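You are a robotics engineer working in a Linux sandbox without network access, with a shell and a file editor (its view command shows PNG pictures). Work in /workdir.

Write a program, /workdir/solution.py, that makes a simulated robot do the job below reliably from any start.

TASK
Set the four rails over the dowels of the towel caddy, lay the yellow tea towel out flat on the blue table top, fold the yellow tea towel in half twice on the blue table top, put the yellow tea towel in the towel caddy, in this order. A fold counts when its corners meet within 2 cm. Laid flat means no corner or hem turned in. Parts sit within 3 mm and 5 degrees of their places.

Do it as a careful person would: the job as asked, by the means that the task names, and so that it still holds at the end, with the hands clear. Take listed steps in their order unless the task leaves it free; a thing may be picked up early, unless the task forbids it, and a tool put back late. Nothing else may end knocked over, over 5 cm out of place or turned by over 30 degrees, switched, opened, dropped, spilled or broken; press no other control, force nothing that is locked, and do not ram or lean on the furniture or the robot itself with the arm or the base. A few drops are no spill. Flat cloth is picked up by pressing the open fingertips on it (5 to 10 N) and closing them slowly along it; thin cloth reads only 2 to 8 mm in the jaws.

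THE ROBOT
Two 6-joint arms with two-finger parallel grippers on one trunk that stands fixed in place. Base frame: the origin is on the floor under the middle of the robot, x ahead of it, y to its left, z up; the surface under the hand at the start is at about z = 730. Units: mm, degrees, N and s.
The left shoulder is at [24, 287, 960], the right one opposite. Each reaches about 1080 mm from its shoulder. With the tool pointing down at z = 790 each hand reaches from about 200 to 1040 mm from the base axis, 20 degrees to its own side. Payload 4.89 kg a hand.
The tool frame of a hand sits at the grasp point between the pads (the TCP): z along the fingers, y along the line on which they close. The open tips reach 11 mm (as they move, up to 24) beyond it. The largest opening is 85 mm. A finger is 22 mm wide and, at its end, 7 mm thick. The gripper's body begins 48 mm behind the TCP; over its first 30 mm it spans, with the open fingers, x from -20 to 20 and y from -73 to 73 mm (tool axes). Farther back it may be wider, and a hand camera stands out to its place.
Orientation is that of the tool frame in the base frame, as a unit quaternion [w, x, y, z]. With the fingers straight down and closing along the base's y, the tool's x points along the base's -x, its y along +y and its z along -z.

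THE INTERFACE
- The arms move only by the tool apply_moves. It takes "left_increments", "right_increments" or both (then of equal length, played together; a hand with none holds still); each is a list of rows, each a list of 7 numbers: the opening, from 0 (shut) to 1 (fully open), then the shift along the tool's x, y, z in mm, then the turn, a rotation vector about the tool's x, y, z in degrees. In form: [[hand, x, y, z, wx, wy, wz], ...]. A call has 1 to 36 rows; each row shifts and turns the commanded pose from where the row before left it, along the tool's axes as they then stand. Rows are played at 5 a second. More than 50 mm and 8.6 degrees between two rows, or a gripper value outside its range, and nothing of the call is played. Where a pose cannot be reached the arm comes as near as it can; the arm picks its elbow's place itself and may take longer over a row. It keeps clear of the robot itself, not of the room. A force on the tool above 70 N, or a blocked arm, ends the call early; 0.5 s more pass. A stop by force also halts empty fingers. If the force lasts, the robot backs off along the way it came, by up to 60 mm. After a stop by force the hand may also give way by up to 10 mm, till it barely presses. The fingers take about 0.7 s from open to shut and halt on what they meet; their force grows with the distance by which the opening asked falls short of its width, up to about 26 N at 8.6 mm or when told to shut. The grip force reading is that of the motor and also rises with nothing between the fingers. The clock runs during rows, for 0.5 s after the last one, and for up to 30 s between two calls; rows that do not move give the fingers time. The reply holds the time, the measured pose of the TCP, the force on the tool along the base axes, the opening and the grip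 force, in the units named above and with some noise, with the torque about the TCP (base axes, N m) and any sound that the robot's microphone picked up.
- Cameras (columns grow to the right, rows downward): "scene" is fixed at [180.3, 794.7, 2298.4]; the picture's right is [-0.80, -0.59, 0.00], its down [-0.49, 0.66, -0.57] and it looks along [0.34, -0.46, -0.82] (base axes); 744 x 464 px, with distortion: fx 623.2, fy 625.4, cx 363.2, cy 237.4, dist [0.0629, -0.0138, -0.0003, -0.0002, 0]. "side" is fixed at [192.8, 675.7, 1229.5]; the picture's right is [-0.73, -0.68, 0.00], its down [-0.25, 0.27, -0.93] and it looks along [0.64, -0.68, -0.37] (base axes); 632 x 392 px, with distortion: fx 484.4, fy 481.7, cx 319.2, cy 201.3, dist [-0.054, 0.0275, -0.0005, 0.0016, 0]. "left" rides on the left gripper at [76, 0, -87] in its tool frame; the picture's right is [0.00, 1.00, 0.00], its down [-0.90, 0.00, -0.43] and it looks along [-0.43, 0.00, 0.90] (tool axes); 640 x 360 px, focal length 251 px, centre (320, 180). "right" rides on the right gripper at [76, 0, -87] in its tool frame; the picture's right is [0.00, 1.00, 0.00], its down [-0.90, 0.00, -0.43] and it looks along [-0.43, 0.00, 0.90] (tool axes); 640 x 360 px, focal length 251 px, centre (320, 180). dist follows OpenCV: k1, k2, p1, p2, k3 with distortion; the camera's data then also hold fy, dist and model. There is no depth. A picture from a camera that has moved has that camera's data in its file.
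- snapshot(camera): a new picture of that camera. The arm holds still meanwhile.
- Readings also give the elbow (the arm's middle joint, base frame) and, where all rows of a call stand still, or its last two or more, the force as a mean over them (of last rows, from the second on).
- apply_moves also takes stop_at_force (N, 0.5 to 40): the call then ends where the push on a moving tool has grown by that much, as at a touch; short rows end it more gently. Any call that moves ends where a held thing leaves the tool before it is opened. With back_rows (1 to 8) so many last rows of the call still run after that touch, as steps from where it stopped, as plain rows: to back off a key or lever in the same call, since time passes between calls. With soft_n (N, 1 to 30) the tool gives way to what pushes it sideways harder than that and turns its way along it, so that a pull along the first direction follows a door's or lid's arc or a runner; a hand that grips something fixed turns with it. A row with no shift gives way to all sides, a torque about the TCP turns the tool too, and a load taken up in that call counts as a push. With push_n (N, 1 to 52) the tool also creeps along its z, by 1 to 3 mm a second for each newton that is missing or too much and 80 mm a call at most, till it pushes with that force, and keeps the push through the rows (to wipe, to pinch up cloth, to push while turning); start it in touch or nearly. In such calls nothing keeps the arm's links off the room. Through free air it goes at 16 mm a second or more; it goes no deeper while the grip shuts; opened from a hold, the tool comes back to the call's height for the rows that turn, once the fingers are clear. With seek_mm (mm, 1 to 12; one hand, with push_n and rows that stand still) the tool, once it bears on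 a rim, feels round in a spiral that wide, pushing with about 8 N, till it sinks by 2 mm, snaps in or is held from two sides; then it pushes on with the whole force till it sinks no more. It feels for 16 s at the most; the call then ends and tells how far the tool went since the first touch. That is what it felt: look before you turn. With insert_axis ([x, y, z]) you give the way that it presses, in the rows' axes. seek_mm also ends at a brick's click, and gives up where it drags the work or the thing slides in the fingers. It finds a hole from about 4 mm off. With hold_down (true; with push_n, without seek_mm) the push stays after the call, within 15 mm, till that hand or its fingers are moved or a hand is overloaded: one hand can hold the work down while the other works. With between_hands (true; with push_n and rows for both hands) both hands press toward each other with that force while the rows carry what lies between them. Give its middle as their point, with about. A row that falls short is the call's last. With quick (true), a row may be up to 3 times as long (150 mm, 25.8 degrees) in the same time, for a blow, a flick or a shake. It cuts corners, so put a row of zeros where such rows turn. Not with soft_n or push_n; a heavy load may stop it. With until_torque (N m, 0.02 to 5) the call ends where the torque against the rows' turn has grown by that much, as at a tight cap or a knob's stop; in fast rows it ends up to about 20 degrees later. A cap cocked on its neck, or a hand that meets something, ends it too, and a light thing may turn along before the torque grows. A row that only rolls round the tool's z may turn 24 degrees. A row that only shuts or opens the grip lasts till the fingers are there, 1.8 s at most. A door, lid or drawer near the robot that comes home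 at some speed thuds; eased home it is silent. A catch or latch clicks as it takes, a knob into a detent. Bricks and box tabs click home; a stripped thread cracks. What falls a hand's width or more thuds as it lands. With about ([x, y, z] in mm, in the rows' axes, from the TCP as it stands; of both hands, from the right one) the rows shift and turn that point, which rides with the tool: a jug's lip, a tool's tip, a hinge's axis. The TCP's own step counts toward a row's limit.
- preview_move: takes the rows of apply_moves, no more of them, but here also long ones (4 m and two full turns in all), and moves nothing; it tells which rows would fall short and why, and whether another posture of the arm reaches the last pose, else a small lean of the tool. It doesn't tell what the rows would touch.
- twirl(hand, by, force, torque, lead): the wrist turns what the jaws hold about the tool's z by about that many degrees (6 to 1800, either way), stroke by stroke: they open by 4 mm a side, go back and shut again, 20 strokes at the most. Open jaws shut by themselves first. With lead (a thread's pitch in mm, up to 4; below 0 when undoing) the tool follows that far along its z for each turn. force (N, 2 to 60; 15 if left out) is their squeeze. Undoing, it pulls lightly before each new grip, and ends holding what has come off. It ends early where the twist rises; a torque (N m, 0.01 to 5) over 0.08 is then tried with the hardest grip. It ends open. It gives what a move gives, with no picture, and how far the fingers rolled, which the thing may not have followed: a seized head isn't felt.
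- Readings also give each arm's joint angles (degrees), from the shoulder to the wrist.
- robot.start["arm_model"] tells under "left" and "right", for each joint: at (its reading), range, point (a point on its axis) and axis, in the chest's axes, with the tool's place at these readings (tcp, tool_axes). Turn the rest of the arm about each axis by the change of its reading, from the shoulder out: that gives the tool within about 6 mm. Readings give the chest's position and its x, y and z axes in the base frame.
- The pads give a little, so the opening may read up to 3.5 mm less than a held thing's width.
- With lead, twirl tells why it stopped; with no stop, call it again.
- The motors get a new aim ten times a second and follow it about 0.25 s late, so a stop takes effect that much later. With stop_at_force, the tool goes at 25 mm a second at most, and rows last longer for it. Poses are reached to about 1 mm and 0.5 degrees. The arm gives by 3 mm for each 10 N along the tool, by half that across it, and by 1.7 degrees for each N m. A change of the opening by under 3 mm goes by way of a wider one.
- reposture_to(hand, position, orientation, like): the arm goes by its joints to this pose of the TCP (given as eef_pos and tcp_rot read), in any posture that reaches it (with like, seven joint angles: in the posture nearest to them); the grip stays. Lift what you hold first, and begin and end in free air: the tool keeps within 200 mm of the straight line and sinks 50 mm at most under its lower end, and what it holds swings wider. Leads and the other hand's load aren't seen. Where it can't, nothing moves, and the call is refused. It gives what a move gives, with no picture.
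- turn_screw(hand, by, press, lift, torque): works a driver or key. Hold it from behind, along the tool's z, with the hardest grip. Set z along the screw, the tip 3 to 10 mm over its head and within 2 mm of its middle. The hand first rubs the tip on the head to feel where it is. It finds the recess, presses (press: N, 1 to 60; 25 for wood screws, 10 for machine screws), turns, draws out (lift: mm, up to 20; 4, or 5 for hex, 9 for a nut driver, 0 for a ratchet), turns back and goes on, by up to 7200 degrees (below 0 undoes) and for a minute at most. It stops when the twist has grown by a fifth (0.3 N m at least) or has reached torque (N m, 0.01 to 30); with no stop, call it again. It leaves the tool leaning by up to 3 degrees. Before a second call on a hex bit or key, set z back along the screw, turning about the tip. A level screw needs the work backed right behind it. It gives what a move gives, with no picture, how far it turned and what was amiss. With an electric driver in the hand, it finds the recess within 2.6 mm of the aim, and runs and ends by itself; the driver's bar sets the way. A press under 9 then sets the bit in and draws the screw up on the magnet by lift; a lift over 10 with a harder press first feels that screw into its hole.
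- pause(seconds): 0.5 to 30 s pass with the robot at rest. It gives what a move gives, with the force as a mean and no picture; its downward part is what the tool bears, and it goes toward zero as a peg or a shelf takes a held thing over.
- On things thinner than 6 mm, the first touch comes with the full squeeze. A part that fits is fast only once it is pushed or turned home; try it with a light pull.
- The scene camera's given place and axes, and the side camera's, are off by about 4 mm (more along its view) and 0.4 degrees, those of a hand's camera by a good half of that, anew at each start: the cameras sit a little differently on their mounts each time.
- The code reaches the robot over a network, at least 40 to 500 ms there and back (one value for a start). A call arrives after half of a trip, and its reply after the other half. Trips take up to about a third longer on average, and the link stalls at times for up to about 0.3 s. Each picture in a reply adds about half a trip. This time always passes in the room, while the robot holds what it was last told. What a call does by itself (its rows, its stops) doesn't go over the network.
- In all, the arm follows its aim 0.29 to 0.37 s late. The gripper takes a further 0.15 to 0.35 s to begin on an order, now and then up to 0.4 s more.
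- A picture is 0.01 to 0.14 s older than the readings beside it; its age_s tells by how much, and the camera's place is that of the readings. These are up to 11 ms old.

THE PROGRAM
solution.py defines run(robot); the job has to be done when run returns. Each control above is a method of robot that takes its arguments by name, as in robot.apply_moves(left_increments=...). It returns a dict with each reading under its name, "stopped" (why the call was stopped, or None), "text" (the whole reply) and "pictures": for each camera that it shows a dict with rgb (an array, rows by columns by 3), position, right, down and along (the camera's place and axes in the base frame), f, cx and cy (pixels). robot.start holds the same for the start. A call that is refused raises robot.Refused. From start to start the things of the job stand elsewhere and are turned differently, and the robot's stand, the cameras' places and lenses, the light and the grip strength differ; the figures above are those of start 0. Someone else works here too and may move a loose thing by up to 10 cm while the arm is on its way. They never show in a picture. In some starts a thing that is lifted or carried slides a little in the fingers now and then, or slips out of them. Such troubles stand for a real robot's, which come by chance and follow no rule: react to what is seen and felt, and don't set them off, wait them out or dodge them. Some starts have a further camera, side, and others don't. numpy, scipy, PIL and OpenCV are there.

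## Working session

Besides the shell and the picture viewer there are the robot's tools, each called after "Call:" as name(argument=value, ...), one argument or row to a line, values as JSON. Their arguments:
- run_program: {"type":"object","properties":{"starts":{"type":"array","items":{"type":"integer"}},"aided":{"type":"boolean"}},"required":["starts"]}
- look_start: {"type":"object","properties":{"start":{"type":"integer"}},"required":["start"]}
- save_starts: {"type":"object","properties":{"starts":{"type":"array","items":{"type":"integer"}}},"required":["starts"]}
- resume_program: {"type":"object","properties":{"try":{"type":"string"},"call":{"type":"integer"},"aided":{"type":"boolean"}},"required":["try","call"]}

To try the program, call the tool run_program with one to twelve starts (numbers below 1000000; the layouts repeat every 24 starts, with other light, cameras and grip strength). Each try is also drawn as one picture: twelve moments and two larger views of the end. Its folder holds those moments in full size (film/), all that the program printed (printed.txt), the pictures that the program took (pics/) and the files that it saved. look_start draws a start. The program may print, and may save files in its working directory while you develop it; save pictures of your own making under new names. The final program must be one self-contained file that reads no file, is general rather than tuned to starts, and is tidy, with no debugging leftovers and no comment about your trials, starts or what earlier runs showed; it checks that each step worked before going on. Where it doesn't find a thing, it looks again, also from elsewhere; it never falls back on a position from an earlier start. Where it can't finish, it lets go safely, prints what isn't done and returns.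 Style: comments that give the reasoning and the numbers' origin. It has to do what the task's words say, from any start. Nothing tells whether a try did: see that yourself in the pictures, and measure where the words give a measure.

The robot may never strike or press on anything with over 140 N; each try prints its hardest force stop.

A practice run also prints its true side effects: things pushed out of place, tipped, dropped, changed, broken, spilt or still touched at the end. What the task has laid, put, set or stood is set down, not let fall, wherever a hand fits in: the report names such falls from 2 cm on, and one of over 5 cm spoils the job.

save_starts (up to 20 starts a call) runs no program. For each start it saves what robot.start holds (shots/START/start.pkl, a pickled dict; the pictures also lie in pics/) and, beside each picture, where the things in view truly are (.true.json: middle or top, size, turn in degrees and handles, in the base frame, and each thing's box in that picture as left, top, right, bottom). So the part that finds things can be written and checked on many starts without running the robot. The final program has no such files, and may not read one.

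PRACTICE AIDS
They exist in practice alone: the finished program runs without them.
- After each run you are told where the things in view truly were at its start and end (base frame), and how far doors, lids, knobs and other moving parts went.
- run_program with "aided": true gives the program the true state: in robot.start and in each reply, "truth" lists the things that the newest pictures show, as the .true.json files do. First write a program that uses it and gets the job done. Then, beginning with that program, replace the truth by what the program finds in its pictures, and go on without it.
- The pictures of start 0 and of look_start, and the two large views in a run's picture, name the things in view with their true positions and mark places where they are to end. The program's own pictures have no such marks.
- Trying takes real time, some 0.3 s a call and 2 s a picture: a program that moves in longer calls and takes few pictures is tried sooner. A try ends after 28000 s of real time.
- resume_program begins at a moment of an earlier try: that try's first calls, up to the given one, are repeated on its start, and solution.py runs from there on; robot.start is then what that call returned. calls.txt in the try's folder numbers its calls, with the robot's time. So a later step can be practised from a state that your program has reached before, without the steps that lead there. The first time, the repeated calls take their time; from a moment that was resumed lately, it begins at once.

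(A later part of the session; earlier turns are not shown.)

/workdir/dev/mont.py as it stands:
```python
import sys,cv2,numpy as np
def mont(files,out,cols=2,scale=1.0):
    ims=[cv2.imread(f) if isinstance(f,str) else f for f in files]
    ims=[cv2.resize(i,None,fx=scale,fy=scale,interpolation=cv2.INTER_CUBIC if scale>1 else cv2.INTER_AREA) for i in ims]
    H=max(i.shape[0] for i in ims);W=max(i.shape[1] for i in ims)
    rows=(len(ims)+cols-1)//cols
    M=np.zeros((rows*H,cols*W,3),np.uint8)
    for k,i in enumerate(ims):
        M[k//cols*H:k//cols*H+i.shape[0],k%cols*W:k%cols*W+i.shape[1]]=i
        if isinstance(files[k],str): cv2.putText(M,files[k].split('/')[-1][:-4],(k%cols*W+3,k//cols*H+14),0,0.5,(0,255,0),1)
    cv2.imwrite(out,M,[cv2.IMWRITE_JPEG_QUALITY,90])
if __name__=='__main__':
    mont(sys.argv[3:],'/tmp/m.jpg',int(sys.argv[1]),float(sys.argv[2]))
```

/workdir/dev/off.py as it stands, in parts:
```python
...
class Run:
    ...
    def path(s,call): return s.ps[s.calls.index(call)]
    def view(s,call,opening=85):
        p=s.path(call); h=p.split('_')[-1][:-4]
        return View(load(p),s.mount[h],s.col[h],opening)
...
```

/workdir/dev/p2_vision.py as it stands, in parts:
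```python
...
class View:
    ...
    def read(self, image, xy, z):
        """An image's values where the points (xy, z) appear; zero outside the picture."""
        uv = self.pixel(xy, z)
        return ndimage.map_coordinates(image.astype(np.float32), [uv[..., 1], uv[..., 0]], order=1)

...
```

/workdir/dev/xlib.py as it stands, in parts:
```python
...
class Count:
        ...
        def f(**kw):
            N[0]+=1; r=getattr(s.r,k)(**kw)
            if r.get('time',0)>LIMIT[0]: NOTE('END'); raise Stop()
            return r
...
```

Call:
run_program(
  starts=[37,38,39,40,41,42,43,44,45,46,47,48],
  aided=true,
)

```text
start 37: the program ran to its end; ended at 1301 s after 767 calls; force stops 0; side effects: tc towel is still touched; picture: runs/049_start37/film.png
truly, at the start (base frame, mm): caddy rail middle [796.0, -277.0, 750.0], turned -2.0 degrees; caddy rail middle [745.0, -375.0, 750.0], turned -3.0 degrees; caddy rail middle [810.0, -539.0, 750.0], turned 180.0 degrees; caddy rail middle [727.0, -496.0, 750.0], turned 6.0 degrees; yellow tea towel middle [863.0, 242.0, 753.0], its own corners [[947.0, 295.0, 734.0], [935.0, 164.0, 734.0], [870.0, 224.0, 777.0], [851.0, 365.0, 731.0]], 24% lying open; blue table top top [860.0, 10.0, 730.0], turned -90.0 degrees; towel caddy top [785.0, -125.0, 742.0], turned -90.0 degrees; towel caddy middle [785.0, -125.0, 743.0], turned -90.0 degrees
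truly, at the end (base frame, mm): caddy rail middle [936.0, -126.0, 762.0], turned 90.0 degrees; caddy rail middle [636.0, -124.0, 762.0], turned 90.0 degrees; caddy rail middle [785.0, -241.0, 762.0], turned 180.0 degrees; caddy rail middle [786.0, -9.0, 762.0], turned 0.0 degrees; yellow tea towel middle [706.0, 143.0, 1143.0], its own corners [[749.0, 200.0, 1014.0], [728.0, 137.0, 1335.0], [734.0, 206.0, 1080.0], [663.0, 216.0, 900.0]], 12% lying open; blue table top top [860.0, 10.0, 730.0], turned -90.0 degrees; towel caddy top [786.0, -125.0, 742.0], turned -90.0 degrees
spreading: the pinch took no cloth 218
spreading: the hanging corner could not be gripped 318
spreading: the hanging corner could not be gripped 377
spreading: the hanging corner could not be gripped 440
spreading: the hanging corner could not be gripped 503
spreading: the hanging corner could not be gripped 566
spreading: the hanging corner could not be gripped 642
spreading: the hanging corner could not be gripped 718

start 38: the program ran to its end; ended at 1300 s after 571 calls; force stops 0; side effects: tc towel is still touched; picture: runs/049_start38/film.png
truly, at the start (base frame, mm): caddy rail middle [783.0, -230.0, 750.0], turned -3.0 degrees; caddy rail middle [821.0, -294.0, 750.0], turned 0.0 degrees; caddy rail middle [733.0, -340.0, 750.0], turned 2.0 degrees; caddy rail middle [899.0, -432.0, 750.0], turned 0.0 degrees; yellow tea towel middle [842.0, 313.0, 755.0], its own corners [[890.0, 410.0, 731.0], [937.0, 268.0, 734.0], [863.0, 299.0, 782.0], [744.0, 413.0, 731.0]], 22% lying open; blue table top top [860.0, 60.0, 730.0], turned -90.0 degrees; towel caddy top [785.0, -75.0, 742.0], turned -90.0 degrees
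truly, at the end (base frame, mm): caddy rail middle [938.0, -76.0, 762.0], turned 90.0 degrees; caddy rail middle [638.0, -74.0, 762.0], turned 90.0 degrees; caddy rail middle [789.0, 40.0, 762.0], turned 0.0 degrees; caddy rail middle [787.0, -192.0, 762.0], turned 0.0 degrees; yellow tea towel middle [774.0, 225.0, 847.0], its own corners [[788.0, 89.0, 743.0], [792.0, 169.0, 1006.0], [796.0, 180.0, 731.0], [783.0, 394.0, 754.0]], 17% lying open; blue table top top [860.0, 60.0, 730.0], turned -90.0 degrees; towel caddy top [787.0, -76.0, 742.0], turned -90.0 degrees; towel caddy middle [787.0, -76.0, 743.0], turned -90.0 degrees
folding: the towel caddy is not to be seen
folding: the towel's corners do not meet

start 39: the program ran to its end; ended at 702 s after 326 calls; force stops 0; side effects: none; picture: runs/049_start39/film.png
truly, at the start (base frame, mm): caddy rail middle [765.0, -386.0, 750.0], turned -178.0 degrees; caddy rail middle [839.0, -451.0, 750.0], turned -1.0 degrees; caddy rail middle [811.0, -638.0, 750.0], turned -145.0 degrees; caddy rail middle [820.0, -512.0, 750.0], turned -11.0 degrees; yellow tea towel middle [818.0, 129.0, 754.0], its own corners [[893.0, 180.0, 731.0], [889.0, 58.0, 733.0], [843.0, 79.0, 790.0], [816.0, 227.0, 731.0]], 21% lying open; blue table top top [860.0, -90.0, 730.0], turned -90.0 degrees; towel caddy top [785.0, -225.0, 742.0], turned -90.0 degrees; towel caddy middle [785.0, -225.0, 743.0], turned -90.0 degrees; caddy leaflet middle [1049.0, -292.0, 870.0], turned -90.0 degrees
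truly, at the end (base frame, mm): caddy rail middle [949.0, -252.0, 762.0], turned -92.0 degrees; caddy rail middle [792.0, -249.0, 762.0], turned -2.0 degrees; caddy rail middle [848.0, -221.0, 783.0], turned 179.0 degrees; caddy rail middle [817.0, -328.0, 750.0], turned -9.0 degrees; yellow tea towel middle [818.0, 129.0, 754.0], its own corners [[893.0, 180.0, 731.0], [889.0, 58.0, 733.0], [843.0, 79.0, 790.0], [816.0, 227.0, 731.0]], 21% lying open; blue table top top [860.0, -90.0, 730.0], turned -90.0 degrees; towel caddy top [799.0, -247.0, 742.0], turned -92.0 degrees; towel caddy middle [799.0, -247.0, 743.0], turned -92.0 degrees
rails: stopped in row 17 (right hand): the held thing left the tool; the commanded pose is now th 80
rails: the fallen rail was not caught 101
rails: the fallen rail was not caught 121
rails: the fallen rail was not caught 171
rails: no loose rail is to be seen 205
rails: no loose rail is to be seen 217
rails: the fallen rail was not caught 236
rails: the fallen rail was not caught 256
rails: no loose rail is to be seen 269
rails: the towel caddy is not to be seen 304
rails: the towel caddy is not to be seen 318
Not done: setting the four rails, laying the towel out flat, folding it twice, putting it in the caddy (only 3 of the four rails are set).

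start 40: the program ran to its end; ended at 1302 s after 593 calls; force stops 0; side effects: tc towel is still touched; picture: runs/049_start40/film.png
truly, at the start (base frame, mm): caddy rail middle [760.0, -446.0, 750.0], turned 1.0 degrees; caddy rail middle [807.0, -274.0, 750.0], turned 0.0 degrees; caddy rail middle [767.0, -338.0, 750.0], turned 10.0 degrees; caddy rail middle [736.0, -530.0, 750.0], turned 14.0 degrees; yellow tea towel middle [783.0, 260.0, 752.0], its own corners [[864.0, 309.0, 731.0], [846.0, 176.0, 733.0], [769.0, 246.0, 803.0], [807.0, 366.0, 734.0]], 23% lying open; blue table top top [860.0, 10.0, 730.0], turned -90.0 degrees; towel caddy top [785.0, -125.0, 742.0], turned -90.0 degrees; towel caddy middle [785.0, -125.0, 743.0], turned -90.0 degrees
truly, at the end (base frame, mm): caddy rail middle [786.0, -9.0, 762.0], turned 0.0 degrees; caddy rail middle [936.0, -125.0, 762.0], turned 90.0 degrees; caddy rail middle [636.0, -125.0, 762.0], turned 90.0 degrees; caddy rail middle [785.0, -241.0, 762.0], turned 0.0 degrees; yellow tea towel middle [780.0, -133.0, 749.0], its own corners [[863.0, -212.0, 783.0], [866.0, -203.0, 790.0], [865.0, -204.0, 787.0], [865.0, -214.0, 779.0]], 23% lying open; blue table top top [860.0, 10.0, 730.0], turned -90.0 degrees; towel caddy top [785.0, -125.0, 742.0], turned -90.0 degrees; towel caddy middle [785.0, -125.0, 743.0], turned -90.0 degrees; caddy leaflet middle [1044.0, -180.0, 870.0], turned -90.0 degrees
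folding: the towel caddy is not to be seen
spreading: the towel is not in the fingers 378
spreading: right hand out of reach, approached as far as the arm can: row 6 (row 6: joint 3 at its en 393

start 41: the program ran to its end; ended at 1302 s after 581 calls; force stops 0; side effects: none; picture: runs/049_start41/film.png
truly, at the start (base frame, mm): caddy rail middle [738.0, -478.0, 750.0], turned 12.0 degrees; caddy rail middle [777.0, -329.0, 750.0], turned 9.0 degrees; caddy rail middle [819.0, -382.0, 750.0], turned 0.0 degrees; caddy rail middle [857.0, -416.0, 750.0], turned -179.0 degrees; yellow tea towel middle [829.0, 280.0, 752.0], its own corners [[897.0, 336.0, 731.0], [901.0, 214.0, 732.0], [834.0, 225.0, 807.0], [799.0, 403.0, 731.0]], 22% lying open; blue table top top [860.0, 10.0, 730.0], turned -90.0 degrees; towel caddy top [785.0, -125.0, 742.0], turned -90.0 degrees; tea towel middle [350.0, -868.0, 915.0], its own corners [[192.0, -743.0, 913.0], [193.0, -748.0, 915.0], [200.0, -747.0, 916.0], [205.0, -747.0, 918.0]], 26% lying open; top left unit drawer middle [270.0, -956.0, 776.0], slid to 0.0 (shut 0.0, open 600.0)
truly, at the end (base frame, mm): caddy rail middle [784.0, -242.0, 762.0], turned 0.0 degrees; caddy rail middle [935.0, -126.0, 762.0], turned 90.0 degrees; caddy rail middle [635.0, -124.0, 762.0], turned 90.0 degrees; caddy rail middle [784.0, -10.0, 762.0], turned 180.0 degrees; yellow tea towel middle [813.0, 183.0, 731.0], its own corners [[1061.0, 267.0, 731.0], [572.0, 262.0, 718.0], [572.0, 264.0, 722.0], [1059.0, 267.0, 736.0]], 51% lying open; blue table top top [860.0, 10.0, 730.0], turned -90.0 degrees; towel caddy top [785.0, -126.0, 742.0], turned -90.0 degrees; towel caddy middle [785.0, -126.0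, 743.0], turned -90.0 degrees
truly, parts that move: top left unit drawer slides from 0 (shut) to 600 (open) mm: 0 at the start, 0 to 0 on the way, 0 at the end
rails: stopped in row 7 (right hand): the held thing left the tool; the commanded pose is now the 41
spreading: the fingers did not get all of the near side 252
folding: the towel caddy is not to be seen
spreading: two opposite corners were not found 449

start 42: the program ran to its end; ended at 1302 s after 700 calls; force stops 0; side effects: tc towel is still touched; picture: runs/049_start42/film.png
truly, at the start (base frame, mm): caddy rail middle [763.0, -190.0, 750.0], turned 6.0 degrees; caddy rail middle [807.0, -246.0, 750.0], turned -6.0 degrees; caddy rail middle [823.0, -428.0, 750.0], turned -171.0 degrees; caddy rail middle [738.0, -327.0, 750.0], turned 18.0 degrees; yellow tea towel middle [785.0, 436.0, 754.0], its own corners [[846.0, 504.0, 731.0], [864.0, 382.0, 733.0], [797.0, 376.0, 812.0], [739.0, 549.0, 731.0]], 22% lying open; blue table top top [860.0, 110.0, 730.0], turned -90.0 degrees; towel caddy top [785.0, -25.0, 742.0], turned -90.0 degrees; towel caddy middle [785.0, -25.0, 743.0], turned -90.0 degrees
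truly, at the end (base frame, mm): caddy rail middle [934.0, -25.0, 762.0], turned 90.0 degrees; caddy rail middle [634.0, -25.0, 762.0], turned 90.0 degrees; caddy rail middle [783.0, -141.0, 762.0], turned -180.0 degrees; caddy rail middle [783.0, 91.0, 762.0], turned 0.0 degrees; yellow tea towel middle [775.0, 393.0, 731.0], its own corners [[954.0, 642.0, 731.0], [955.0, 147.0, 732.0], [599.0, 145.0, 731.0], [623.0, 606.0, 730.0]], 98% lying open; blue table top top [860.0, 110.0, 730.0], turned -90.0 degrees; towel caddy top [784.0, -25.0, 742.0], turned -90.0 degrees; tea towel middle [350.0, -768.0, 915.0], its own corners [[191.0, -643.0, 913.0], [193.0, -648.0, 915.0], [199.0, -647.0, 916.0], [204.0, -648.0, 918.0]], 26% lying open
spreading: the hanging corner could not be gripped 194
spreading: the hanging corner could not be gripped 251
folding: right hand out of reach, approached as far as the arm can: row 2 (row 2: the arm would meet the other arm; short by 34.0 mm and 1.0 degrees)
spreading: the hanging corner could not be gripped 459
spreading: the hanging corner could not be gripped 525

start 43: the program ran to its end; ended at 1302 s after 600 calls; force stops 0; side effects: tc towel is still touched; picture: runs/049_start43/film.png
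truly, at the start (base frame, mm): caddy rail middle [785.0, -220.0, 750.0], turned 4.0 degrees; caddy rail middle [753.0, -463.0, 750.0], turned -17.0 degrees; caddy rail middle [834.0, -307.0, 750.0], turned 8.0 degrees; caddy rail middle [868.0, -385.0, 750.0], turned -178.0 degrees; yellow tea towel middle [844.0, 374.0, 753.0], its own corners [[910.0, 443.0, 731.0], [926.0, 321.0, 733.0], [854.0, 331.0, 805.0], [834.0, 475.0, 737.0]], 22% lying open; blue table top top [860.0, 110.0, 730.0], turned -90.0 degrees; towel caddy top [785.0, -25.0, 742.0], turned -90.0 degrees; towel caddy middle [785.0, -25.0, 743.0], turned -90.0 degrees
truly, at the end (base frame, mm): caddy rail middle [934.0, -27.0, 762.0], turned 89.0 degrees; caddy rail middle [782.0, -141.0, 762.0], turned 0.0 degrees; caddy rail middle [634.0, -23.0, 762.0], turned 89.0 degrees; caddy rail middle [785.0, 91.0, 762.0], turned 179.0 degrees; yellow tea towel middle [706.0, 263.0, 1085.0], its own corners [[703.0, 283.0, 1132.0], [695.0, 166.0, 900.0], [685.0, 212.0, 1128.0], [681.0, 337.0, 960.0]], 15% lying open; blue table top top [860.0, 110.0, 730.0], turned -90.0 degrees; towel caddy top [783.0, -25.0, 742.0], turned -91.0 degrees; towel caddy middle [783.0, -25.0, 743.0], turned -91.0 degrees
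rails: stopped in row 12 (right hand): the held thing left the tool; the commanded pose is now th 63
rails: stopped in row 13 (right hand): the held thing left the tool; the commanded pose is now th 123
folding: right hand out of reach, approached as far as the arm can: row 1 (row 1: the arm would meet the other arm; short by 7.0 mm and 0.0 degrees)
spreading: left hand out of reach, approached as far as the arm can: row 7 (row 7: the arm would meet 488
spreading: left hand out of reach, approached as far as the arm can: row 7 (row 7: the arm would meet 502
spreading: left hand out of reach, approached as far as the arm can: row 7 (row 7: the arm would meet 516
spreading: left hand out of reach, approached as far as the arm can: row 7 (row 7: the arm would meet 530
spreading: left hand out of reach, approached as far as the arm can: row 7 (row 7: the arm would meet 544
spreading: left hand out of reach, approached as far as the arm can: row 7 (row 7: the arm would meet 558
spreading: left hand out of reach, approached as far as the arm can: row 7 (row 7: the arm would meet 572
spreading: left hand out of reach, approached as far as the arm can: row 7 (row 7: the arm would meet 586

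start 44: the program ran to its end; ended at 1301 s after 612 calls; force stops 0; side effects: none; picture: runs/049_start44/film.png
truly, at the start (base frame, mm): caddy rail middle [811.0, -635.0, 750.0], turned 10.0 degrees; caddy rail middle [719.0, -422.0, 750.0], turned -6.0 degrees; caddy rail middle [771.0, -491.0, 750.0], turned -2.0 degrees; caddy rail middle [816.0, -557.0, 750.0], turned -3.0 degrees; yellow tea towel middle [832.0, 120.0, 754.0], its own corners [[872.0, 210.0, 731.0], [935.0, 93.0, 733.0], [855.0, 82.0, 808.0], [754.0, 207.0, 731.0]], 22% lying open; blue table top top [860.0, -90.0, 730.0], turned -90.0 degrees; towel caddy top [785.0, -225.0, 742.0], turned -90.0 degrees; towel caddy middle [785.0, -225.0, 743.0], turned -90.0 degrees
truly, at the end (base frame, mm): caddy rail middle [783.0, -332.0, 762.0], turned 1.0 degrees; caddy rail middle [934.0, -216.0, 762.0], turned 90.0 degrees; caddy rail middle [634.0, -217.0, 762.0], turned 90.0 degrees; caddy rail middle [783.0, -100.0, 762.0], turned 0.0 degrees; yellow tea towel middle [733.0, 136.0, 733.0], its own corners [[615.0, 63.0, 737.0], [612.0, 54.0, 732.0], [608.0, 56.0, 731.0], [618.0, 61.0, 742.0]], 26% lying open; blue table top top [860.0, -90.0, 730.0], turned -90.0 degrees; towel caddy top [783.0, -216.0, 742.0], turned -90.0 degrees; caddy leaflet middle [1044.0, -280.0, 870.0], turned -90.0 degrees
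rails: stopped in row 17 (right hand): the held thing left the tool; the commanded pose is now th 64
rails: stopped in row 17 (right hand): the held thing left the tool; the commanded pose is now th 100
folding: the fingers did not get all of the near side
folding: the fingers did not get all of the near side
folding: the fingers did not get all of the near side
folding: the towel cannot be gripped

start 45: the program ran to its end; ended at 1301 s after 647 calls; force stops 0; side effects: tc towel is still touched; picture: runs/049_start45/film.png
truly, at the start (base frame, mm): caddy rail middle [749.0, -291.0, 750.0], turned -2.0 degrees; caddy rail middle [805.0, -337.0, 750.0], turned 3.0 degrees; caddy rail middle [723.0, -548.0, 750.0], turned 158.0 degrees; caddy rail middle [911.0, -449.0, 750.0], turned 178.0 degrees; yellow tea towel middle [827.0, 257.0, 750.0], its own corners [[908.0, 308.0, 731.0], [878.0, 177.0, 732.0], [846.0, 201.0, 786.0], [829.0, 373.0, 731.0]], 22% lying open; blue table top top [860.0, 10.0, 730.0], turned -90.0 degrees; towel caddy top [785.0, -125.0, 742.0], turned -90.0 degrees; towel caddy middle [785.0, -125.0, 743.0], turned -90.0 degrees; caddy leaflet middle [1048.0, -192.0, 870.0], turned -91.0 degrees
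truly, at the end (base frame, mm): caddy rail middle [934.0, -125.0, 762.0], turned 90.0 degrees; caddy rail middle [634.0, -125.0, 762.0], turned 90.0 degrees; caddy rail middle [784.0, -241.0, 762.0], turned -180.0 degrees; caddy rail middle [785.0, -9.0, 762.0], turned 180.0 degrees; yellow tea towel middle [717.0, 145.0, 1061.0], its own corners [[749.0, 184.0, 1053.0], [631.0, 134.0, 931.0], [640.0, 148.0, 949.0], [717.0, 214.0, 969.0]], 13% lying open; blue table top top [860.0, 10.0, 730.0], turned -90.0 degrees; towel caddy top [785.0, -125.0, 742.0], turned -90.0 degrees
rails: stopped in row 8 (right hand): the held thing left the tool; the commanded pose is now the 117
rails: stopped in row 13 (right hand): the held thing left the tool; the commanded pose is now th 131
folding: the towel caddy is not to be seen
spreading: two opposite corners were not found 449
spreading: the hanging towel is not to be seen 465
spreading: the hanging towel is not to be seen 481
spreading: the hanging towel is not to be seen 497
spreading: the hanging towel is not to be seen 513
spreading: the hanging towel is not to be seen 529
spreading: the hanging towel is not to be seen 545
spreading: the hanging towel is not to be seen 561
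spreading: the hanging towel is not to be seen 577
spreading: the hanging towel is not to be seen 593
spreading: the hanging towel is not to be seen 609
spreading: the hanging towel is not to be seen 625
spreading: the hanging towel is not to be seen 641

start 46: the program ran to its end; ended at 1301 s after 611 calls; force stops 0; side effects: none; picture: runs/049_start46/film.png
truly, at the start (base frame, mm): caddy rail middle [790.0, -187.0, 750.0], turned -5.0 degrees; caddy rail middle [792.0, -239.0, 750.0], turned -2.0 degrees; caddy rail middle [789.0, -278.0, 750.0], turned 0.0 degrees; caddy rail middle [668.0, -415.0, 750.0], turned -113.0 degrees; yellow tea towel middle [732.0, 344.0, 755.0], its own corners [[785.0, 425.0, 731.0], [823.0, 303.0, 732.0], [748.0, 295.0, 815.0], [696.0, 440.0, 735.0]], 21% lying open; blue table top top [860.0, 110.0, 730.0], turned -90.0 degrees; towel caddy top [785.0, -25.0, 742.0], turned -90.0 degrees; towel caddy middle [785.0, -25.0, 743.0], turned -90.0 degrees
truly, at the end (base frame, mm): caddy rail middle [935.0, -26.0, 762.0], turned 89.0 degrees; caddy rail middle [635.0, -25.0, 762.0], turned 90.0 degrees; caddy rail middle [785.0, 91.0, 762.0], turned 0.0 degrees; caddy rail middle [785.0, -142.0, 762.0], turned 180.0 degrees; yellow tea towel middle [792.0, 386.0, 733.0], its own corners [[609.0, 149.0, 731.0], [681.0, 612.0, 731.0], [886.0, 617.0, 732.0], [940.0, 168.0, 752.0]], 87% lying open; blue table top top [860.0, 110.0, 730.0], turned -90.0 degrees; towel caddy top [785.0, -25.0, 742.0], turned -90.0 degrees; tea towel middle [350.0, -768.0, 915.0], its own corners [[191.0, -643.0, 913.0], [193.0, -648.0, 915.0], [199.0, -647.0, 916.0], [204.0, -648.0, 918.0]], 26% lying open
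rails: stopped in row 12 (right hand): the held thing left the tool; the commanded pose is now th 116
folding: right hand out of reach, approached as far as the arm can: row 2 (row 2: the arm would meet the other arm; short by 36.0 mm and 0.0 degrees)
spreading: two opposite corners were not found 399
spreading: the hanging corner could not be gripped 461
spreading: the fingers did not get all of the near side 595

start 47: the program ran to its end; ended at 1300 s after 634 calls; force stops 0; side effects: none; picture: runs/049_start47/film.png
truly, at the start (base frame, mm): caddy rail middle [703.0, -289.0, 750.0], turned 5.0 degrees; caddy rail middle [834.0, -378.0, 750.0], turned -4.0 degrees; caddy rail middle [814.0, -427.0, 750.0], turned 0.0 degrees; caddy rail middle [712.0, -541.0, 750.0], turned 27.0 degrees; yellow tea towel middle [846.0, 285.0, 754.0], its own corners [[932.0, 323.0, 731.0], [909.0, 204.0, 731.0], [843.0, 224.0, 805.0], [856.0, 380.0, 733.0]], 21% lying open; blue table top top [860.0, 10.0, 730.0], turned -90.0 degrees; towel caddy top [785.0, -125.0, 742.0], turned -90.0 degrees; towel caddy middle [785.0, -125.0, 743.0], turned -90.0 degrees
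truly, at the end (base frame, mm): caddy rail middle [935.0, -126.0, 762.0], turned 90.0 degrees; caddy rail middle [635.0, -125.0, 762.0], turned 90.0 degrees; caddy rail middle [785.0, -9.0, 762.0], turned -1.0 degrees; caddy rail middle [784.0, -242.0, 762.0], turned 0.0 degrees; yellow tea towel middle [692.0, 296.0, 723.0], its own corners [[570.0, 554.0, 696.0], [586.0, 65.0, 642.0], [779.0, 48.0, 739.0], [831.0, 527.0, 754.0]], 73% lying open; blue table top top [860.0, 10.0, 730.0], turned -90.0 degrees; towel caddy top [785.0, -125.0, 742.0], turned -90.0 degrees; towel caddy middle [785.0, -125.0, 743.0], turned -90.0 degrees; caddy leaflet middle [1044.0, -180.0, 870.0], turned -90.0 degrees
spreading: right hand out of reach, approached as far as the arm can: row 22 (row 22: joint 3 at its  191
spreading: the pinch took no cloth 205
folding: the towel caddy is not to be seen
spreading: two opposite corners were not found 560
spreading: stopped in row 36 (right hand): the held thing left the tool; the commanded pose is now th 633

start 48: the program ran to its end; ended at 1304 s after 559 calls; force stops 0; side effects: none; picture: runs/049_start48/film.png
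truly, at the start (base frame, mm): caddy rail middle [716.0, -274.0, 750.0], turned -1.0 degrees; caddy rail middle [779.0, -323.0, 750.0], turned -6.0 degrees; caddy rail middle [769.0, -376.0, 750.0], turned -2.0 degrees; caddy rail middle [830.0, -499.0, 750.0], turned -11.0 degrees; yellow tea towel middle [859.0, 268.0, 754.0], its own corners [[905.0, 351.0, 733.0], [953.0, 242.0, 733.0], [889.0, 236.0, 793.0], [831.0, 342.0, 754.0]], 21% lying open; blue table top top [860.0, 10.0, 730.0], turned -90.0 degrees; towel caddy top [785.0, -125.0, 742.0], turned -90.0 degrees; towel caddy middle [785.0, -125.0, 743.0], turned -90.0 degrees; caddy leaflet middle [1049.0, -197.0, 870.0], turned -89.0 degrees
truly, at the end (base frame, mm): caddy rail middle [935.0, -125.0, 762.0], turned 90.0 degrees; caddy rail middle [635.0, -124.0, 762.0], turned 90.0 degrees; caddy rail middle [785.0, -9.0, 762.0], turned -1.0 degrees; caddy rail middle [785.0, -241.0, 762.0], turned -1.0 degrees; yellow tea towel middle [812.0, 180.0, 731.0], its own corners [[566.0, 263.0, 724.0], [1056.0, 263.0, 731.0], [1060.0, 256.0, 731.0], [574.0, 258.0, 741.0]], 49% lying open; blue table top top [860.0, 10.0, 730.0], turned -90.0 degrees; towel caddy top [785.0, -125.0, 742.0], turned -90.0 degrees; towel caddy middle [785.0, -125.0, 743.0], turned -90.0 degrees
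rails: stopped in row 18 (right hand): the held thing left the tool; the commanded pose is now th 65
rails: stopped in row 9 (right hand): the held thing left the tool; the commanded pose is now the 101
spreading: the pinch took no cloth 216
folding: the towel caddy is not to be seen
```

```bash
cd /workdir && cat > dev/c.sh <<'E'
# compact summary: sh dev/c.sh NNN [regex]
for d in runs/$1_*; do echo "== $d"; grep -E "${2:-RAILS|TROUBLE|FLAT|STEP|MISSED|STOWED|DONE|GAVE}" $d/notes.log | cut -c1-${3:-70} | tr '\n' '|'; echo; done
E
sh dev/c.sh 049
```

```text
== runs/049_start37
[129] RAILS 249.7|[218] TROUBLE the pinch took no cloth|[318] TROUBLE the hanging corner could not be gripped|[377] TROUBLE the hanging corner could not be gripped|[440] TROUBLE the hanging corner could not be gripped|[503] TROUBLE the hanging corner could not be gripped|[566] TROUBLE the hanging corner could not be gripped|[642] TROUBLE the hanging corner could not be gripped|[718] TROUBLE the hanging corner could not be gripped|
== runs/049_start38
[129] RAILS 247.7|[243] FLAT 520.0|[243] STEP first_fold|[267] STEP second_fold|[305] TROUBLE the towel caddy is not to be seen|[482] FLAT 1079.4|[482] STEP first_fold|[506] STEP second_fold|[526] TROUBLE the towel's corners do not meet|
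== runs/049_start39
[320] GAVE UP only 3 of the four rails are set|
== runs/049_start40
[116] RAILS 204.1|[213] FLAT 426.7|[213] STEP first_fold|[237] STEP second_fold|[275] TROUBLE the towel caddy is not to be seen|[378] TROUBLE the towel is not in the fingers|[393] TROUBLE right hand out of reach, approached as far as the arm ca|[514] FLAT 1092.5|[514] STEP first_fold|[538] STEP second_fold|[580] STEP stow|
== runs/049_start41
[137] RAILS 258.2|[252] TROUBLE the fingers did not get all of the near side|[289] FLAT 602.3|[289] STEP first_fold|[313] STEP second_fold|[351] TROUBLE the towel caddy is not to be seen|[449] TROUBLE two opposite corners were not found|[553] FLAT 1214.5|[553] STEP first_fold|[577] STEP second_fold|
== runs/049_start42
[119] RAILS 202.4|[194] TROUBLE the hanging corner could not be gripped|[251] TROUBLE the hanging corner could not be gripped|[344] FLAT 608.3|[344] STEP first_fold|[364] TROUBLE right hand out of reach, approached as far as the arm ca|[459] TROUBLE the hanging corner could not be gripped|[525] TROUBLE the hanging corner could not be gripped|
== runs/049_start43
[148] RAILS 287.3|[260] FLAT 546.9|[260] STEP first_fold|[280] TROUBLE right hand out of reach, approached as far as the arm ca|[488] TROUBLE left hand out of reach, approached as far as the arm can|[502] TROUBLE left hand out of reach, approached as far as the arm can|[516] TROUBLE left hand out of reach, approached as far as the arm can|[530] TROUBLE left hand out of reach, approached as far as the arm can|[544] TROUBLE left hand out of reach, approached as far as the arm can|[558] TROUBLE left hand out of reach, approached as far as the arm can|[572] TROUBLE left hand out of reach, approached as far as the arm can|[586] TROUBLE left hand out of reach, approached as far as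 the arm can|
== runs/049_start44
[179] RAILS 331.4|[311] FLAT 611.1|[311] STEP first_fold|[335] STEP second_fold|[369] STEP stow|[384] MISSED the fingers did not get all of the near side|[395] STEP stow|[410] MISSED the fingers did not get all of the near side|[421] STEP stow|[436] MISSED the fingers did not get all of the near side|[447] TROUBLE the towel cannot be gripped|[557] FLAT 1154.8|[557] STEP first_fold|[581] STEP second_fold|
== runs/049_start45
[158] RAILS 284.1|[268] FLAT 551.8|[268] STEP first_fold|[292] STEP second_fold|[330] TROUBLE the towel caddy is not to be seen|[449] TROUBLE two opposite corners were not found|[465] TROUBLE the hanging towel is not to be seen|[481] TROUBLE the hanging towel is not to be seen|[497] TROUBLE the hanging towel is not to be seen|[513] TROUBLE the hanging towel is not to be seen|[529] TROUBLE the hanging towel is not to be seen|[545] TROUBLE the hanging towel is not to be seen|[561] TROUBLE the hanging towel is not to be seen|[577] TROUBLE the hanging towel is not to be seen|[593] TROUBLE the hanging towel is not to be seen|[609] TROUBLE the hanging towel is not to be seen|[625] TROUBLE the hanging towel is not to be seen|[641] TROUBLE the hanging towel is not to be seen|
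== runs/049_start46
[141] RAILS 255.7|[260] FLAT 554.6|[260] STEP first_fold|[280] TROUBLE right hand out of reach, approached as far as the arm ca|[399] TROUBLE two opposite corners were not found|[461] TROUBLE the hanging corner could not be gripped|[595] TROUBLE the fingers did not get all of the near side|
== runs/049_start47
[129] RAILS 224.5|[191] TROUBLE right hand out of reach, approached as far as the arm ca|[205] TROUBLE the pinch took no cloth|[355] FLAT 727.1|[355] STEP first_fold|[379] STEP second_fold|[417] TROUBLE the towel caddy is not to be seen|[560] TROUBLE two opposite corners were not found|[633] TROUBLE stopped in row 36 (right hand): the held thing left the |
== runs/049_start48
[149] RAILS 268.8|[216] TROUBLE the pinch took no cloth|[314] FLAT 694.3|[314] STEP first_fold|[338] STEP second_fold|[376] TROUBLE the towel caddy is not to be seen|[528] FLAT 1212.3|[528] STEP first_fold|[552] STEP second_fold|
```

```bash
cd /workdir && for s in 38 40 41 45 47 48; do echo == $s; grep -B14 "caddy is not" runs/049_start$s/notes.log | cut -c1-200; done; cat dev/off.py
```

```text
== 38
[273] TRUE edge [[1055,319,733],[571,310,722],[573,309,717],[1059,320,731]] 0.51 737.0 [5, 484, 5, 486]
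[277] overhang 2 6 [2.9, 2.6] [array([0.2, 0.3, 6.2]), array([ 0.6, -0.9,  0.3])]
[279] far [[872.0, 332.0], [882.0, 158.0]]
[279] TRUE arc2 [[869,332,733],[615,305,985],[614,302,955],[872,333,731]] 0.29 985.0 [4, 359, 30, 343]
[281] far [872. 332.]
[281] TRUE arc2 [[868,332,733],[789,322,829],[788,318,799],[872,333,731]] 0.26 829.0 [5, 125, 30, 109]
[287] SEEN box [757. 243.] 180.0 [250. 184.] area 0.26 slack 7.5 bl 6.4 xmin 632 hem [176, 176, 246, 244] 3
[287] TRUE  [[877,332,733],[879,327,738],[866,323,751],[881,333,731]] 0.25 751.0 [5, 7, 19, 27]
[295] spot [692. 200.   0.] 0.63
[297] spot [840. -96.  87.] 0.69
[299] spot [844. -64.  87.] 0.56
[301] spot [692. 208.   0.] 0.62
[303] spot [ 844. -104.   87.] 0.67
[305] spot [756. 216.   0.] 0.55
[305] TROUBLE the towel caddy is not to be seen
== 40
[243] TRUE edge [[564,261,723],[1047,266,735],[1055,260,731],[569,258,719]] 0.5 738.0 [7, 483, 11, 486]
[247] overhang 2 6 [2.3, 2.6] [array([ 1.9, -0.5,  4.4]), array([0.5, 0.7, 2.6])]
[249] far [[870.0, 263.0], [881.0, 90.0]]
[249] TRUE arc2 [[617,257,991],[864,270,735],[872,264,731],[616,254,987]] 0.27 991.0 [5, 356, 11, 362]
[251] far [872. 263.]
[251] TRUE arc2 [[786,252,836],[864,270,735],[872,264,731],[785,249,832]] 0.26 836.0 [5, 129, 11, 134]
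[257] SEEN box [765. 175.] 0.4 [254. 194.] area 0.26 slack 15.5 bl 12.9 xmin 638 hem [173, 180, 248, 248] 5
[257] TRUE  [[889,257,731],[870,272,736],[878,266,731],[888,253,740]] 0.27 755.0 [10, 25, 11, 19]
[265] spot [700. 168.   0.] 0.64
[267] spot [ 840. -124.   87.] 0.74
[269] spot [ 840. -124.   87.] 0.7
[271] spot [700. 168.   0.] 0.62
[273] spot [ 844. -120.  -90.] 0.75
[275] spot [704. 164.   0.] 0.61
[275] TROUBLE the towel caddy is not to be seen
== 41
[319] TRUE edge [[564,265,724],[1049,266,738],[1060,263,731],[567,263,722]] 0.5 739.0 [4, 485, 13, 493]
[323] overhang 2 6 [2.7, 2.4] [array([0.5, 1.2, 2.5]), array([-0.1,  0.2,  0.2])]
[325] far [[873.0, 268.0], [884.0, 94.0]]
[325] TRUE arc2 [[616,259,987],[862,273,738],[873,271,731],[615,257,985]] 0.29 987.0 [3, 350, 13, 362]
[327] far [873. 270.]
[327] TRUE arc2 [[789,260,830],[862,273,738],[873,271,731],[789,258,828]] 0.27 830.0 [3, 118, 13, 129]
[333] SEEN box [753. 179.] 0.9 [252. 192.] area 0.26 slack 8.9 bl 8.7 xmin 627 hem [176, 180, 248, 243] 5
[333] TRUE  [[878,264,736],[866,274,737],[875,271,731],[875,263,740]] 0.27 754.0 [5, 16, 11, 12]
[341] spot [700. 152.   0.] 0.58
[343] spot [ 836. -144.   87.] 0.7
[345] spot [ 840. -124.   87.] 0.67
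[347] spot [700. 152.   0.] 0.57
[349] spot [ 840. -156.   87.] 0.67
[351] spot [704. 164.   0.] 0.6
[351] TROUBLE the towel caddy is not to be seen
== 45
[298] TRUE edge [[562,257,724],[1040,300,733],[1049,300,731],[564,255,721]] 0.49 750.0 [4, 480, 9, 487]
[302] overhang 2 6 [2.5, 2.3] [array([1.7, 0.1, 7.7]), array([-0.6,  0.3, -0.4])]
[304] far [[860.0, 297.0], [879.0, 126.0]]
[304] TRUE arc2 [[616,252,990],[853,299,733],[863,299,731],[615,250,987]] 0.28 990.0 [4, 353, 10, 360]
[306] far [861. 299.]
[306] TRUE arc2 [[776,283,833],[853,299,733],[863,299,731],[776,281,831]] 0.26 833.0 [3, 127, 10, 134]
[312] SEEN box [756. 205.] 0.9 [252. 187.] area 0.26 slack 6.8 bl 5.0 xmin 630 hem [171, 179, 249, 246] 4
[312] TRUE  [[878,296,733],[871,298,734],[877,296,731],[878,297,739]] 0.26 747.0 [6, 7, 7, 8]
[320] spot [696. 148.   0.] 0.62
[322] spot [ 836. -148.  -90.] 0.69
[324] spot [ 840. -144.  -90.] 0.62
[326] spot [ 812. -744.    0.] 0.62
[328] spot [ 844. -156.  -90.] 0.68
[330] spot [700. 168.   0.] 0.61
[330] TROUBLE the towel caddy is not to be seen
== 47
[385] TRUE edge [[565,268,720],[1044,259,735],[1057,257,731],[570,264,717]] 0.51 741.0 [7, 479, 14, 487]
[389] overhang 2 6 [2.7, 3.6] [array([ 1. , -0.4,  5.3]), array([0.4, 0.7, 2.6])]
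[391] far [[865.0, 263.0], [870.0, 88.0]]
[391] TRUE arc2 [[614,260,988],[853,266,735],[866,264,731],[613,257,984]] 0.27 989.0 [5, 348, 14, 358]
[393] far [865. 265.]
[393] TRUE arc2 [[781,251,832],[853,266,735],[866,264,731],[780,248,828]] 0.26 834.0 [5, 122, 14, 131]
[399] SEEN box [747. 173.] 0.5 [253. 193.] area 0.27 slack 13.3 bl 12.8 xmin 621 hem [171, 177, 246, 248] 4
[399] TRUE  [[868,257,733],[852,268,735],[862,266,731],[864,253,738]] 0.26 758.0 [8, 20, 11, 15]
[407] spot [700. 152.   0.] 0.63
[409] spot [ 836. -144.   87.] 0.63
[411] spot [ 844. -108.  -90.] 0.56
[413] spot [700. 152.   0.] 0.6
[415] spot [ 844. -116.  -90.] 0.63
[417] spot [716. 164.   0.] 0.63
[417] TROUBLE the towel caddy is not to be seen
== 48
[344] TRUE edge [[1056,267,733],[571,266,733],[560,262,717],[1053,263,731]] 0.51 741.0 [5, 485, 20, 493]
[348] overhang 2 6 [2.2, 2.8] [array([1. , 0. , 3.4]), array([ 0.2, -0.1,  2.6])]
[350] far [[866.0, 262.0], [867.0, 89.0]]
[350] TRUE arc2 [[866,264,733],[616,263,979],[615,259,991],[863,260,731]] 0.28 993.0 [5, 351, 13, 359]
[352] far [866. 262.]
[352] TRUE arc2 [[866,264,733],[782,257,823],[781,253,834],[863,260,731]] 0.27 838.0 [5, 123, 12, 132]
[358] SEEN box [748. 174.] 180.0 [254. 190.] area 0.26 slack 9.6 bl 7.4 xmin 621 hem [178, 179, 245, 243] 4
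[358] TRUE  [[870,264,732],[865,258,737],[871,254,739],[867,261,731]] 0.26 746.0 [4, 9, 7, 11]
[366] spot [696. 168.   0.] 0.61
[368] spot [ 840. -140.   87.] 0.74
[370] spot [ 840. -140.   87.] 0.7
[372] spot [696. 152.   0.] 0.6
[374] spot [ 844. -120.  -90.] 0.75
[376] spot [720. 164.   0.] 0.61
[376] TROUBLE the towel caddy is not to be seen
import glob,re,json,sys
exec(open('/workdir/dev/p1_motion.py').read()); exec(open('/workdir/dev/p2_vision.py').read()); exec(open('/workdir/dev/p3_rails.py').read()); exec(open('/workdir/dev/p4_outline.py').read())
sys.path.insert(0,'/workdir/dev')
from mont import mont
np.set_printoptions(suppress=True,linewidth=200)
def NOTE(*a): pass
def load(p):
    j=json.load(open(p[:-4]+'.json')); j['rgb']=cv2.imread(p)[...,::-1]; return j
class Run:
    def __init__(s,d):
        s.d=d; s.notes=open(d+'/notes.log').read().split('\n')
        s.calls=[int(l.split()[0]) for l in open(d+'/calls.txt') if 'snapshot' in l and l[0].isdigit()]
        s.ps=[p for p in sorted(glob.glob(d+'/pics/*.png'),key=lambda p:int(p.split('/')[-1].split('_')[0])) if not p.split('/')[-1].startswith('000')]
        s.mount={h:np.zeros(6) for h in HANDS}; s.col={}
        for l in s.notes:
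            if ' CAL ' in l: s.mount[l.split()[2]]=np.array(re.findall(r'\[([^\]]*)\]',l)[2].split(),float)
        for h in HANDS:
            p=next((p for p in s.ps if p.endswith(h+'.png')),None)
            if p: s.col[h]=View(load(p)).table_colour
    def path(s,call): return s.ps[s.calls.index(call)]
    def view(s,call,opening=85):
        p=s.path(call); h=p.split('_')[-1][:-4]
        return View(load(p),s.mount[h],s.col[h],opening)
def tcp(v):
    j=v.picture; r,d,a=(np.array(j[k]) for k in ('right','down','along'))
    z=-0.43*d+0.9*a; x=-0.9*d-0.43*a; R=np.array([unit(x),r,unit(z)]).T
    return np.array(j['position'])-R@CAMERA,R
```

```bash
cd /workdir && sed -n '/RAILS/,$p' runs/049_start37/notes.log | cut -c1-170 | head -90
```

```text
[129] RAILS 249.7
[131] spot [888. 252.   0.] 0.62
[133] spot [ 840. -100.  -90.] 0.74
[135] spot [ 840. -108.  -90.] 0.66
[137] spot [900. 252.   0.] 0.63
[139] spot [ 844. -116.  -90.] 0.73
[141] spot [852. 284. -90.] 0.63
[145] top 585 -1 649
[147] SEEN box [860. 243.] 84.8 [238. 234.] area 0.24 slack 53.3 bl 44.1 xmin 741 hem [179, 148, 183, 194] 16
[147] TRUE  [[947,295,734],[935,164,734],[870,224,777],[851,365,731]] 0.24 799.0 [119, 132, 98, 150]
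[151] pinch left [774. 216.] -71 2.5
[159] tip [740. 207. 810.] miss 1.1 length 416
[163] took right 1.6
[173] tip [746. 138. 792.] miss 0.9 length 504
[177] took left 2.1
[179] stretch 600 548.0 [ 0.7 -1.5 -0.7] [0.4 2.7 0.8] [2.1, 2.1]
[180] TRUE diagonal [[781,-21,1075],[706,427,949],[758,533,1065],[733,227,950]] 0.17 1138.0 [282, 471, 166, 328]
[185] flap slant 0.99 right [715. 251.] 381 0
[185] TRUE flaps [[893,21,767],[724,470,735],[878,554,731],[715,252,731]] 0.4 809.0 [294, 481, 175, 343]
[189] pinch left [912. 543.] -90 3.7
[194] pinch right [747. 250.] -90 2.4
[197] stretch 500 424.0 [-0.5 -2.3  0.4] [0.6 1.6 0.3] [3.7, 2.4]
[198] TRUE hem [[745,110,835],[792,540,1008],[765,518,1139],[765,82,1138]] 0.13 1191.0 [305, 466, 136, 436]
[205] SEEN box [756. 309.] 88.1 [487. 352.] area 0.77 slack 115.7 bl 24.9 xmin 574 hem [465, 472, 198, 323] 49
[205] TRUE  [[569,90,730],[720,554,735],[880,539,731],[903,86,753]] 0.77 771.0 [335, 488, 161, 454]
[214] SEEN box [793. 294.] 88.5 [487. 356.] area 0.76 slack 109.4 bl 23.2 xmin 609 hem [465, 478, 185, 341] 37
[214] TRUE  [[609,61,731],[742,533,735],[882,524,731],[943,73,753]] 0.76 768.0 [335, 490, 140, 456]
[218] pinch left [753. 498.] 9 0.0
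[218] TROUBLE the pinch took no cloth
[228] SEEN box [796. 301.] 85.1 [480. 357.] area 0.78 slack 92.8 bl 26.3 xmin 600 hem [458, 475, 191, 341] 32
[228] TRUE  [[599,84,731],[742,545,732],[886,524,731],[934,74,753]] 0.77 768.0 [336, 483, 146, 453]
[232] pinch left [910.  80.] 32 2.4
[243] tip [713. 251. 820.] miss 3.8 length 493
[247] took right 2.0
[267] tip [564. 184. 921.] miss 55.7 length 311
[284] tip [687. 195. 861.] miss 23.6 length 416
[301] tip [615. 205. 920.] miss 67.0 length 414
[318] tip [541. 146. 927.] miss 55.8 length 263
[318] TROUBLE the hanging corner could not be gripped
[343] tip [565. 187. 918.] miss 56.0 length 314
[356] tip [711. 222. 853.] miss 9.9 length 463
[360] tip [667. 167. 894.] miss 50.1 length 422
[377] tip [546. 147. 921.] miss 54.2 length 276
[377] TROUBLE the hanging corner could not be gripped
[402] tip [565. 186. 917.] miss 55.3 length 317
[419] tip [655. 196. 859.] miss 34.3 length 464
[423] tip [650. 159. 912.] miss 39.0 length 410
[440] tip [541. 146. 925.] miss 56.4 length 267
[440] TROUBLE the hanging corner could not be gripped
[465] tip [561. 184. 919.] miss 57.0 length 312
[482] tip [660. 194. 858.] miss 34.0 length 464
[486] tip [641. 162. 911.] miss 41.3 length 411
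[503] tip [541. 144. 925.] miss 55.7 length 268
[503] TROUBLE the hanging corner could not be gripped
[528] tip [563. 183. 919.] miss 55.2 length 314
[545] tip [648. 187. 862.] miss 37.0 length 463
[549] tip [644. 157. 913.] miss 41.7 length 413
[566] tip [536. 143. 928.] miss 55.1 length 263
[566] TROUBLE the hanging corner could not be gripped
[591] tip [532. 165. 934.] miss 56.9 length 253
[608] tip [571. 144. 902.] miss 59.1 length 450
[625] tip [568. 216. 921.] miss 49.7 length 318
[642] tip [570. 183. 893.] miss 43.3 length 457
[642] TROUBLE the hanging corner could not be gripped
[667] tip [575. 179. 908.] miss 47.0 length 338
[684] tip [502.  82. 956.] miss 88.8 length 394
[701] tip [558. 224. 932.] miss 56.7 length 290
[718] tip [579. 181. 905.] miss 55.1 length 458
[718] TROUBLE the hanging corner could not be gripped
[743] tip [597. 191. 902.] miss 48.2 length 362
[760] tip [503.  84. 955.] miss 87.5 length 393
[767] END
```

```bash
cd /workdir && ls runs/049_start37/h0*.png | sed -n 1,30p | xargs -n1 basename | tr '\n' ' '; python3 -c "
import sys,glob,cv2; sys.path.insert(0,'dev')
from mont import mont
fs=[f for f in sorted(glob.glob('runs/049_start37/h0*.png')) if 250<int(f[-8:-4])<302]
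mont([cv2.imread(f) for f in fs[:16]],'/tmp/m.jpg',4,0.6)"
```

```text
h0154.png h0157.png h0159.png h0168.png h0171.png h0173.png h0235.png h0238.png h0241.png h0243.png h0252.png h0255.png h0258.png h0261.png h0264.png h0267.png h0269.png h0272.png h0275.png h0278.png h0281.png h0284.png h0286.png h0289.png h0292.png h0295.png h0298.png h0301.png h0303.png h0306.png 
```

View /tmp/m.jpg

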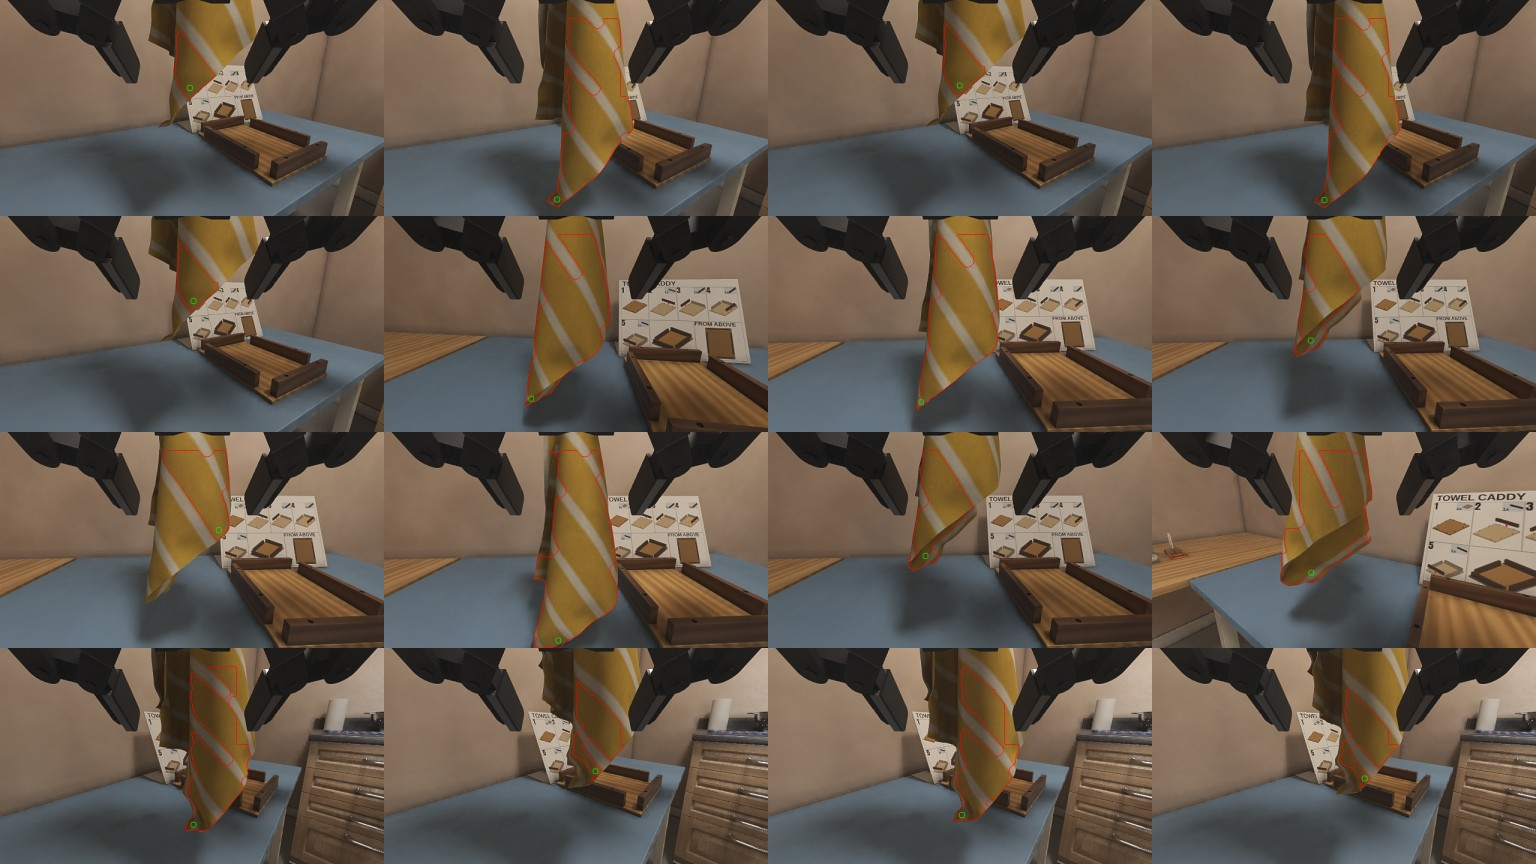

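```bash
cd /workdir && cat > /tmp/e1.py <<'E'
exec(open('/workdir/dev/off.py').read())
ims=[]
for d,c in (('runs/049_start37',252),('runs/049_start37',286),('runs/049_start37',306),('runs/049_start42',170),('runs/049_start46',440)):
    r=Run(d); hs=sorted(int(f[-8:-4]) for f in glob.glob(d+'/h0*.png')); c=min(hs,key=lambda x:abs(x-c))
    v=r.view(c)
    def g(a,lo,hi): return cv2.applyColorMap((np.clip((a-lo)/(hi-lo),0,1)*255).astype(np.uint8),cv2.COLORMAP_JET)[::-1,::-1]
    ims+=[v.rgb[::-1,::-1,::-1].astype(np.uint8),g(v.yellowness,0.3,1.1),g(v.yellowness-v.redness,0,0.7)]
mont(ims,'/tmp/m.jpg',3,0.75)
E
python3 /tmp/e1.py
```

```text
(no output)
```

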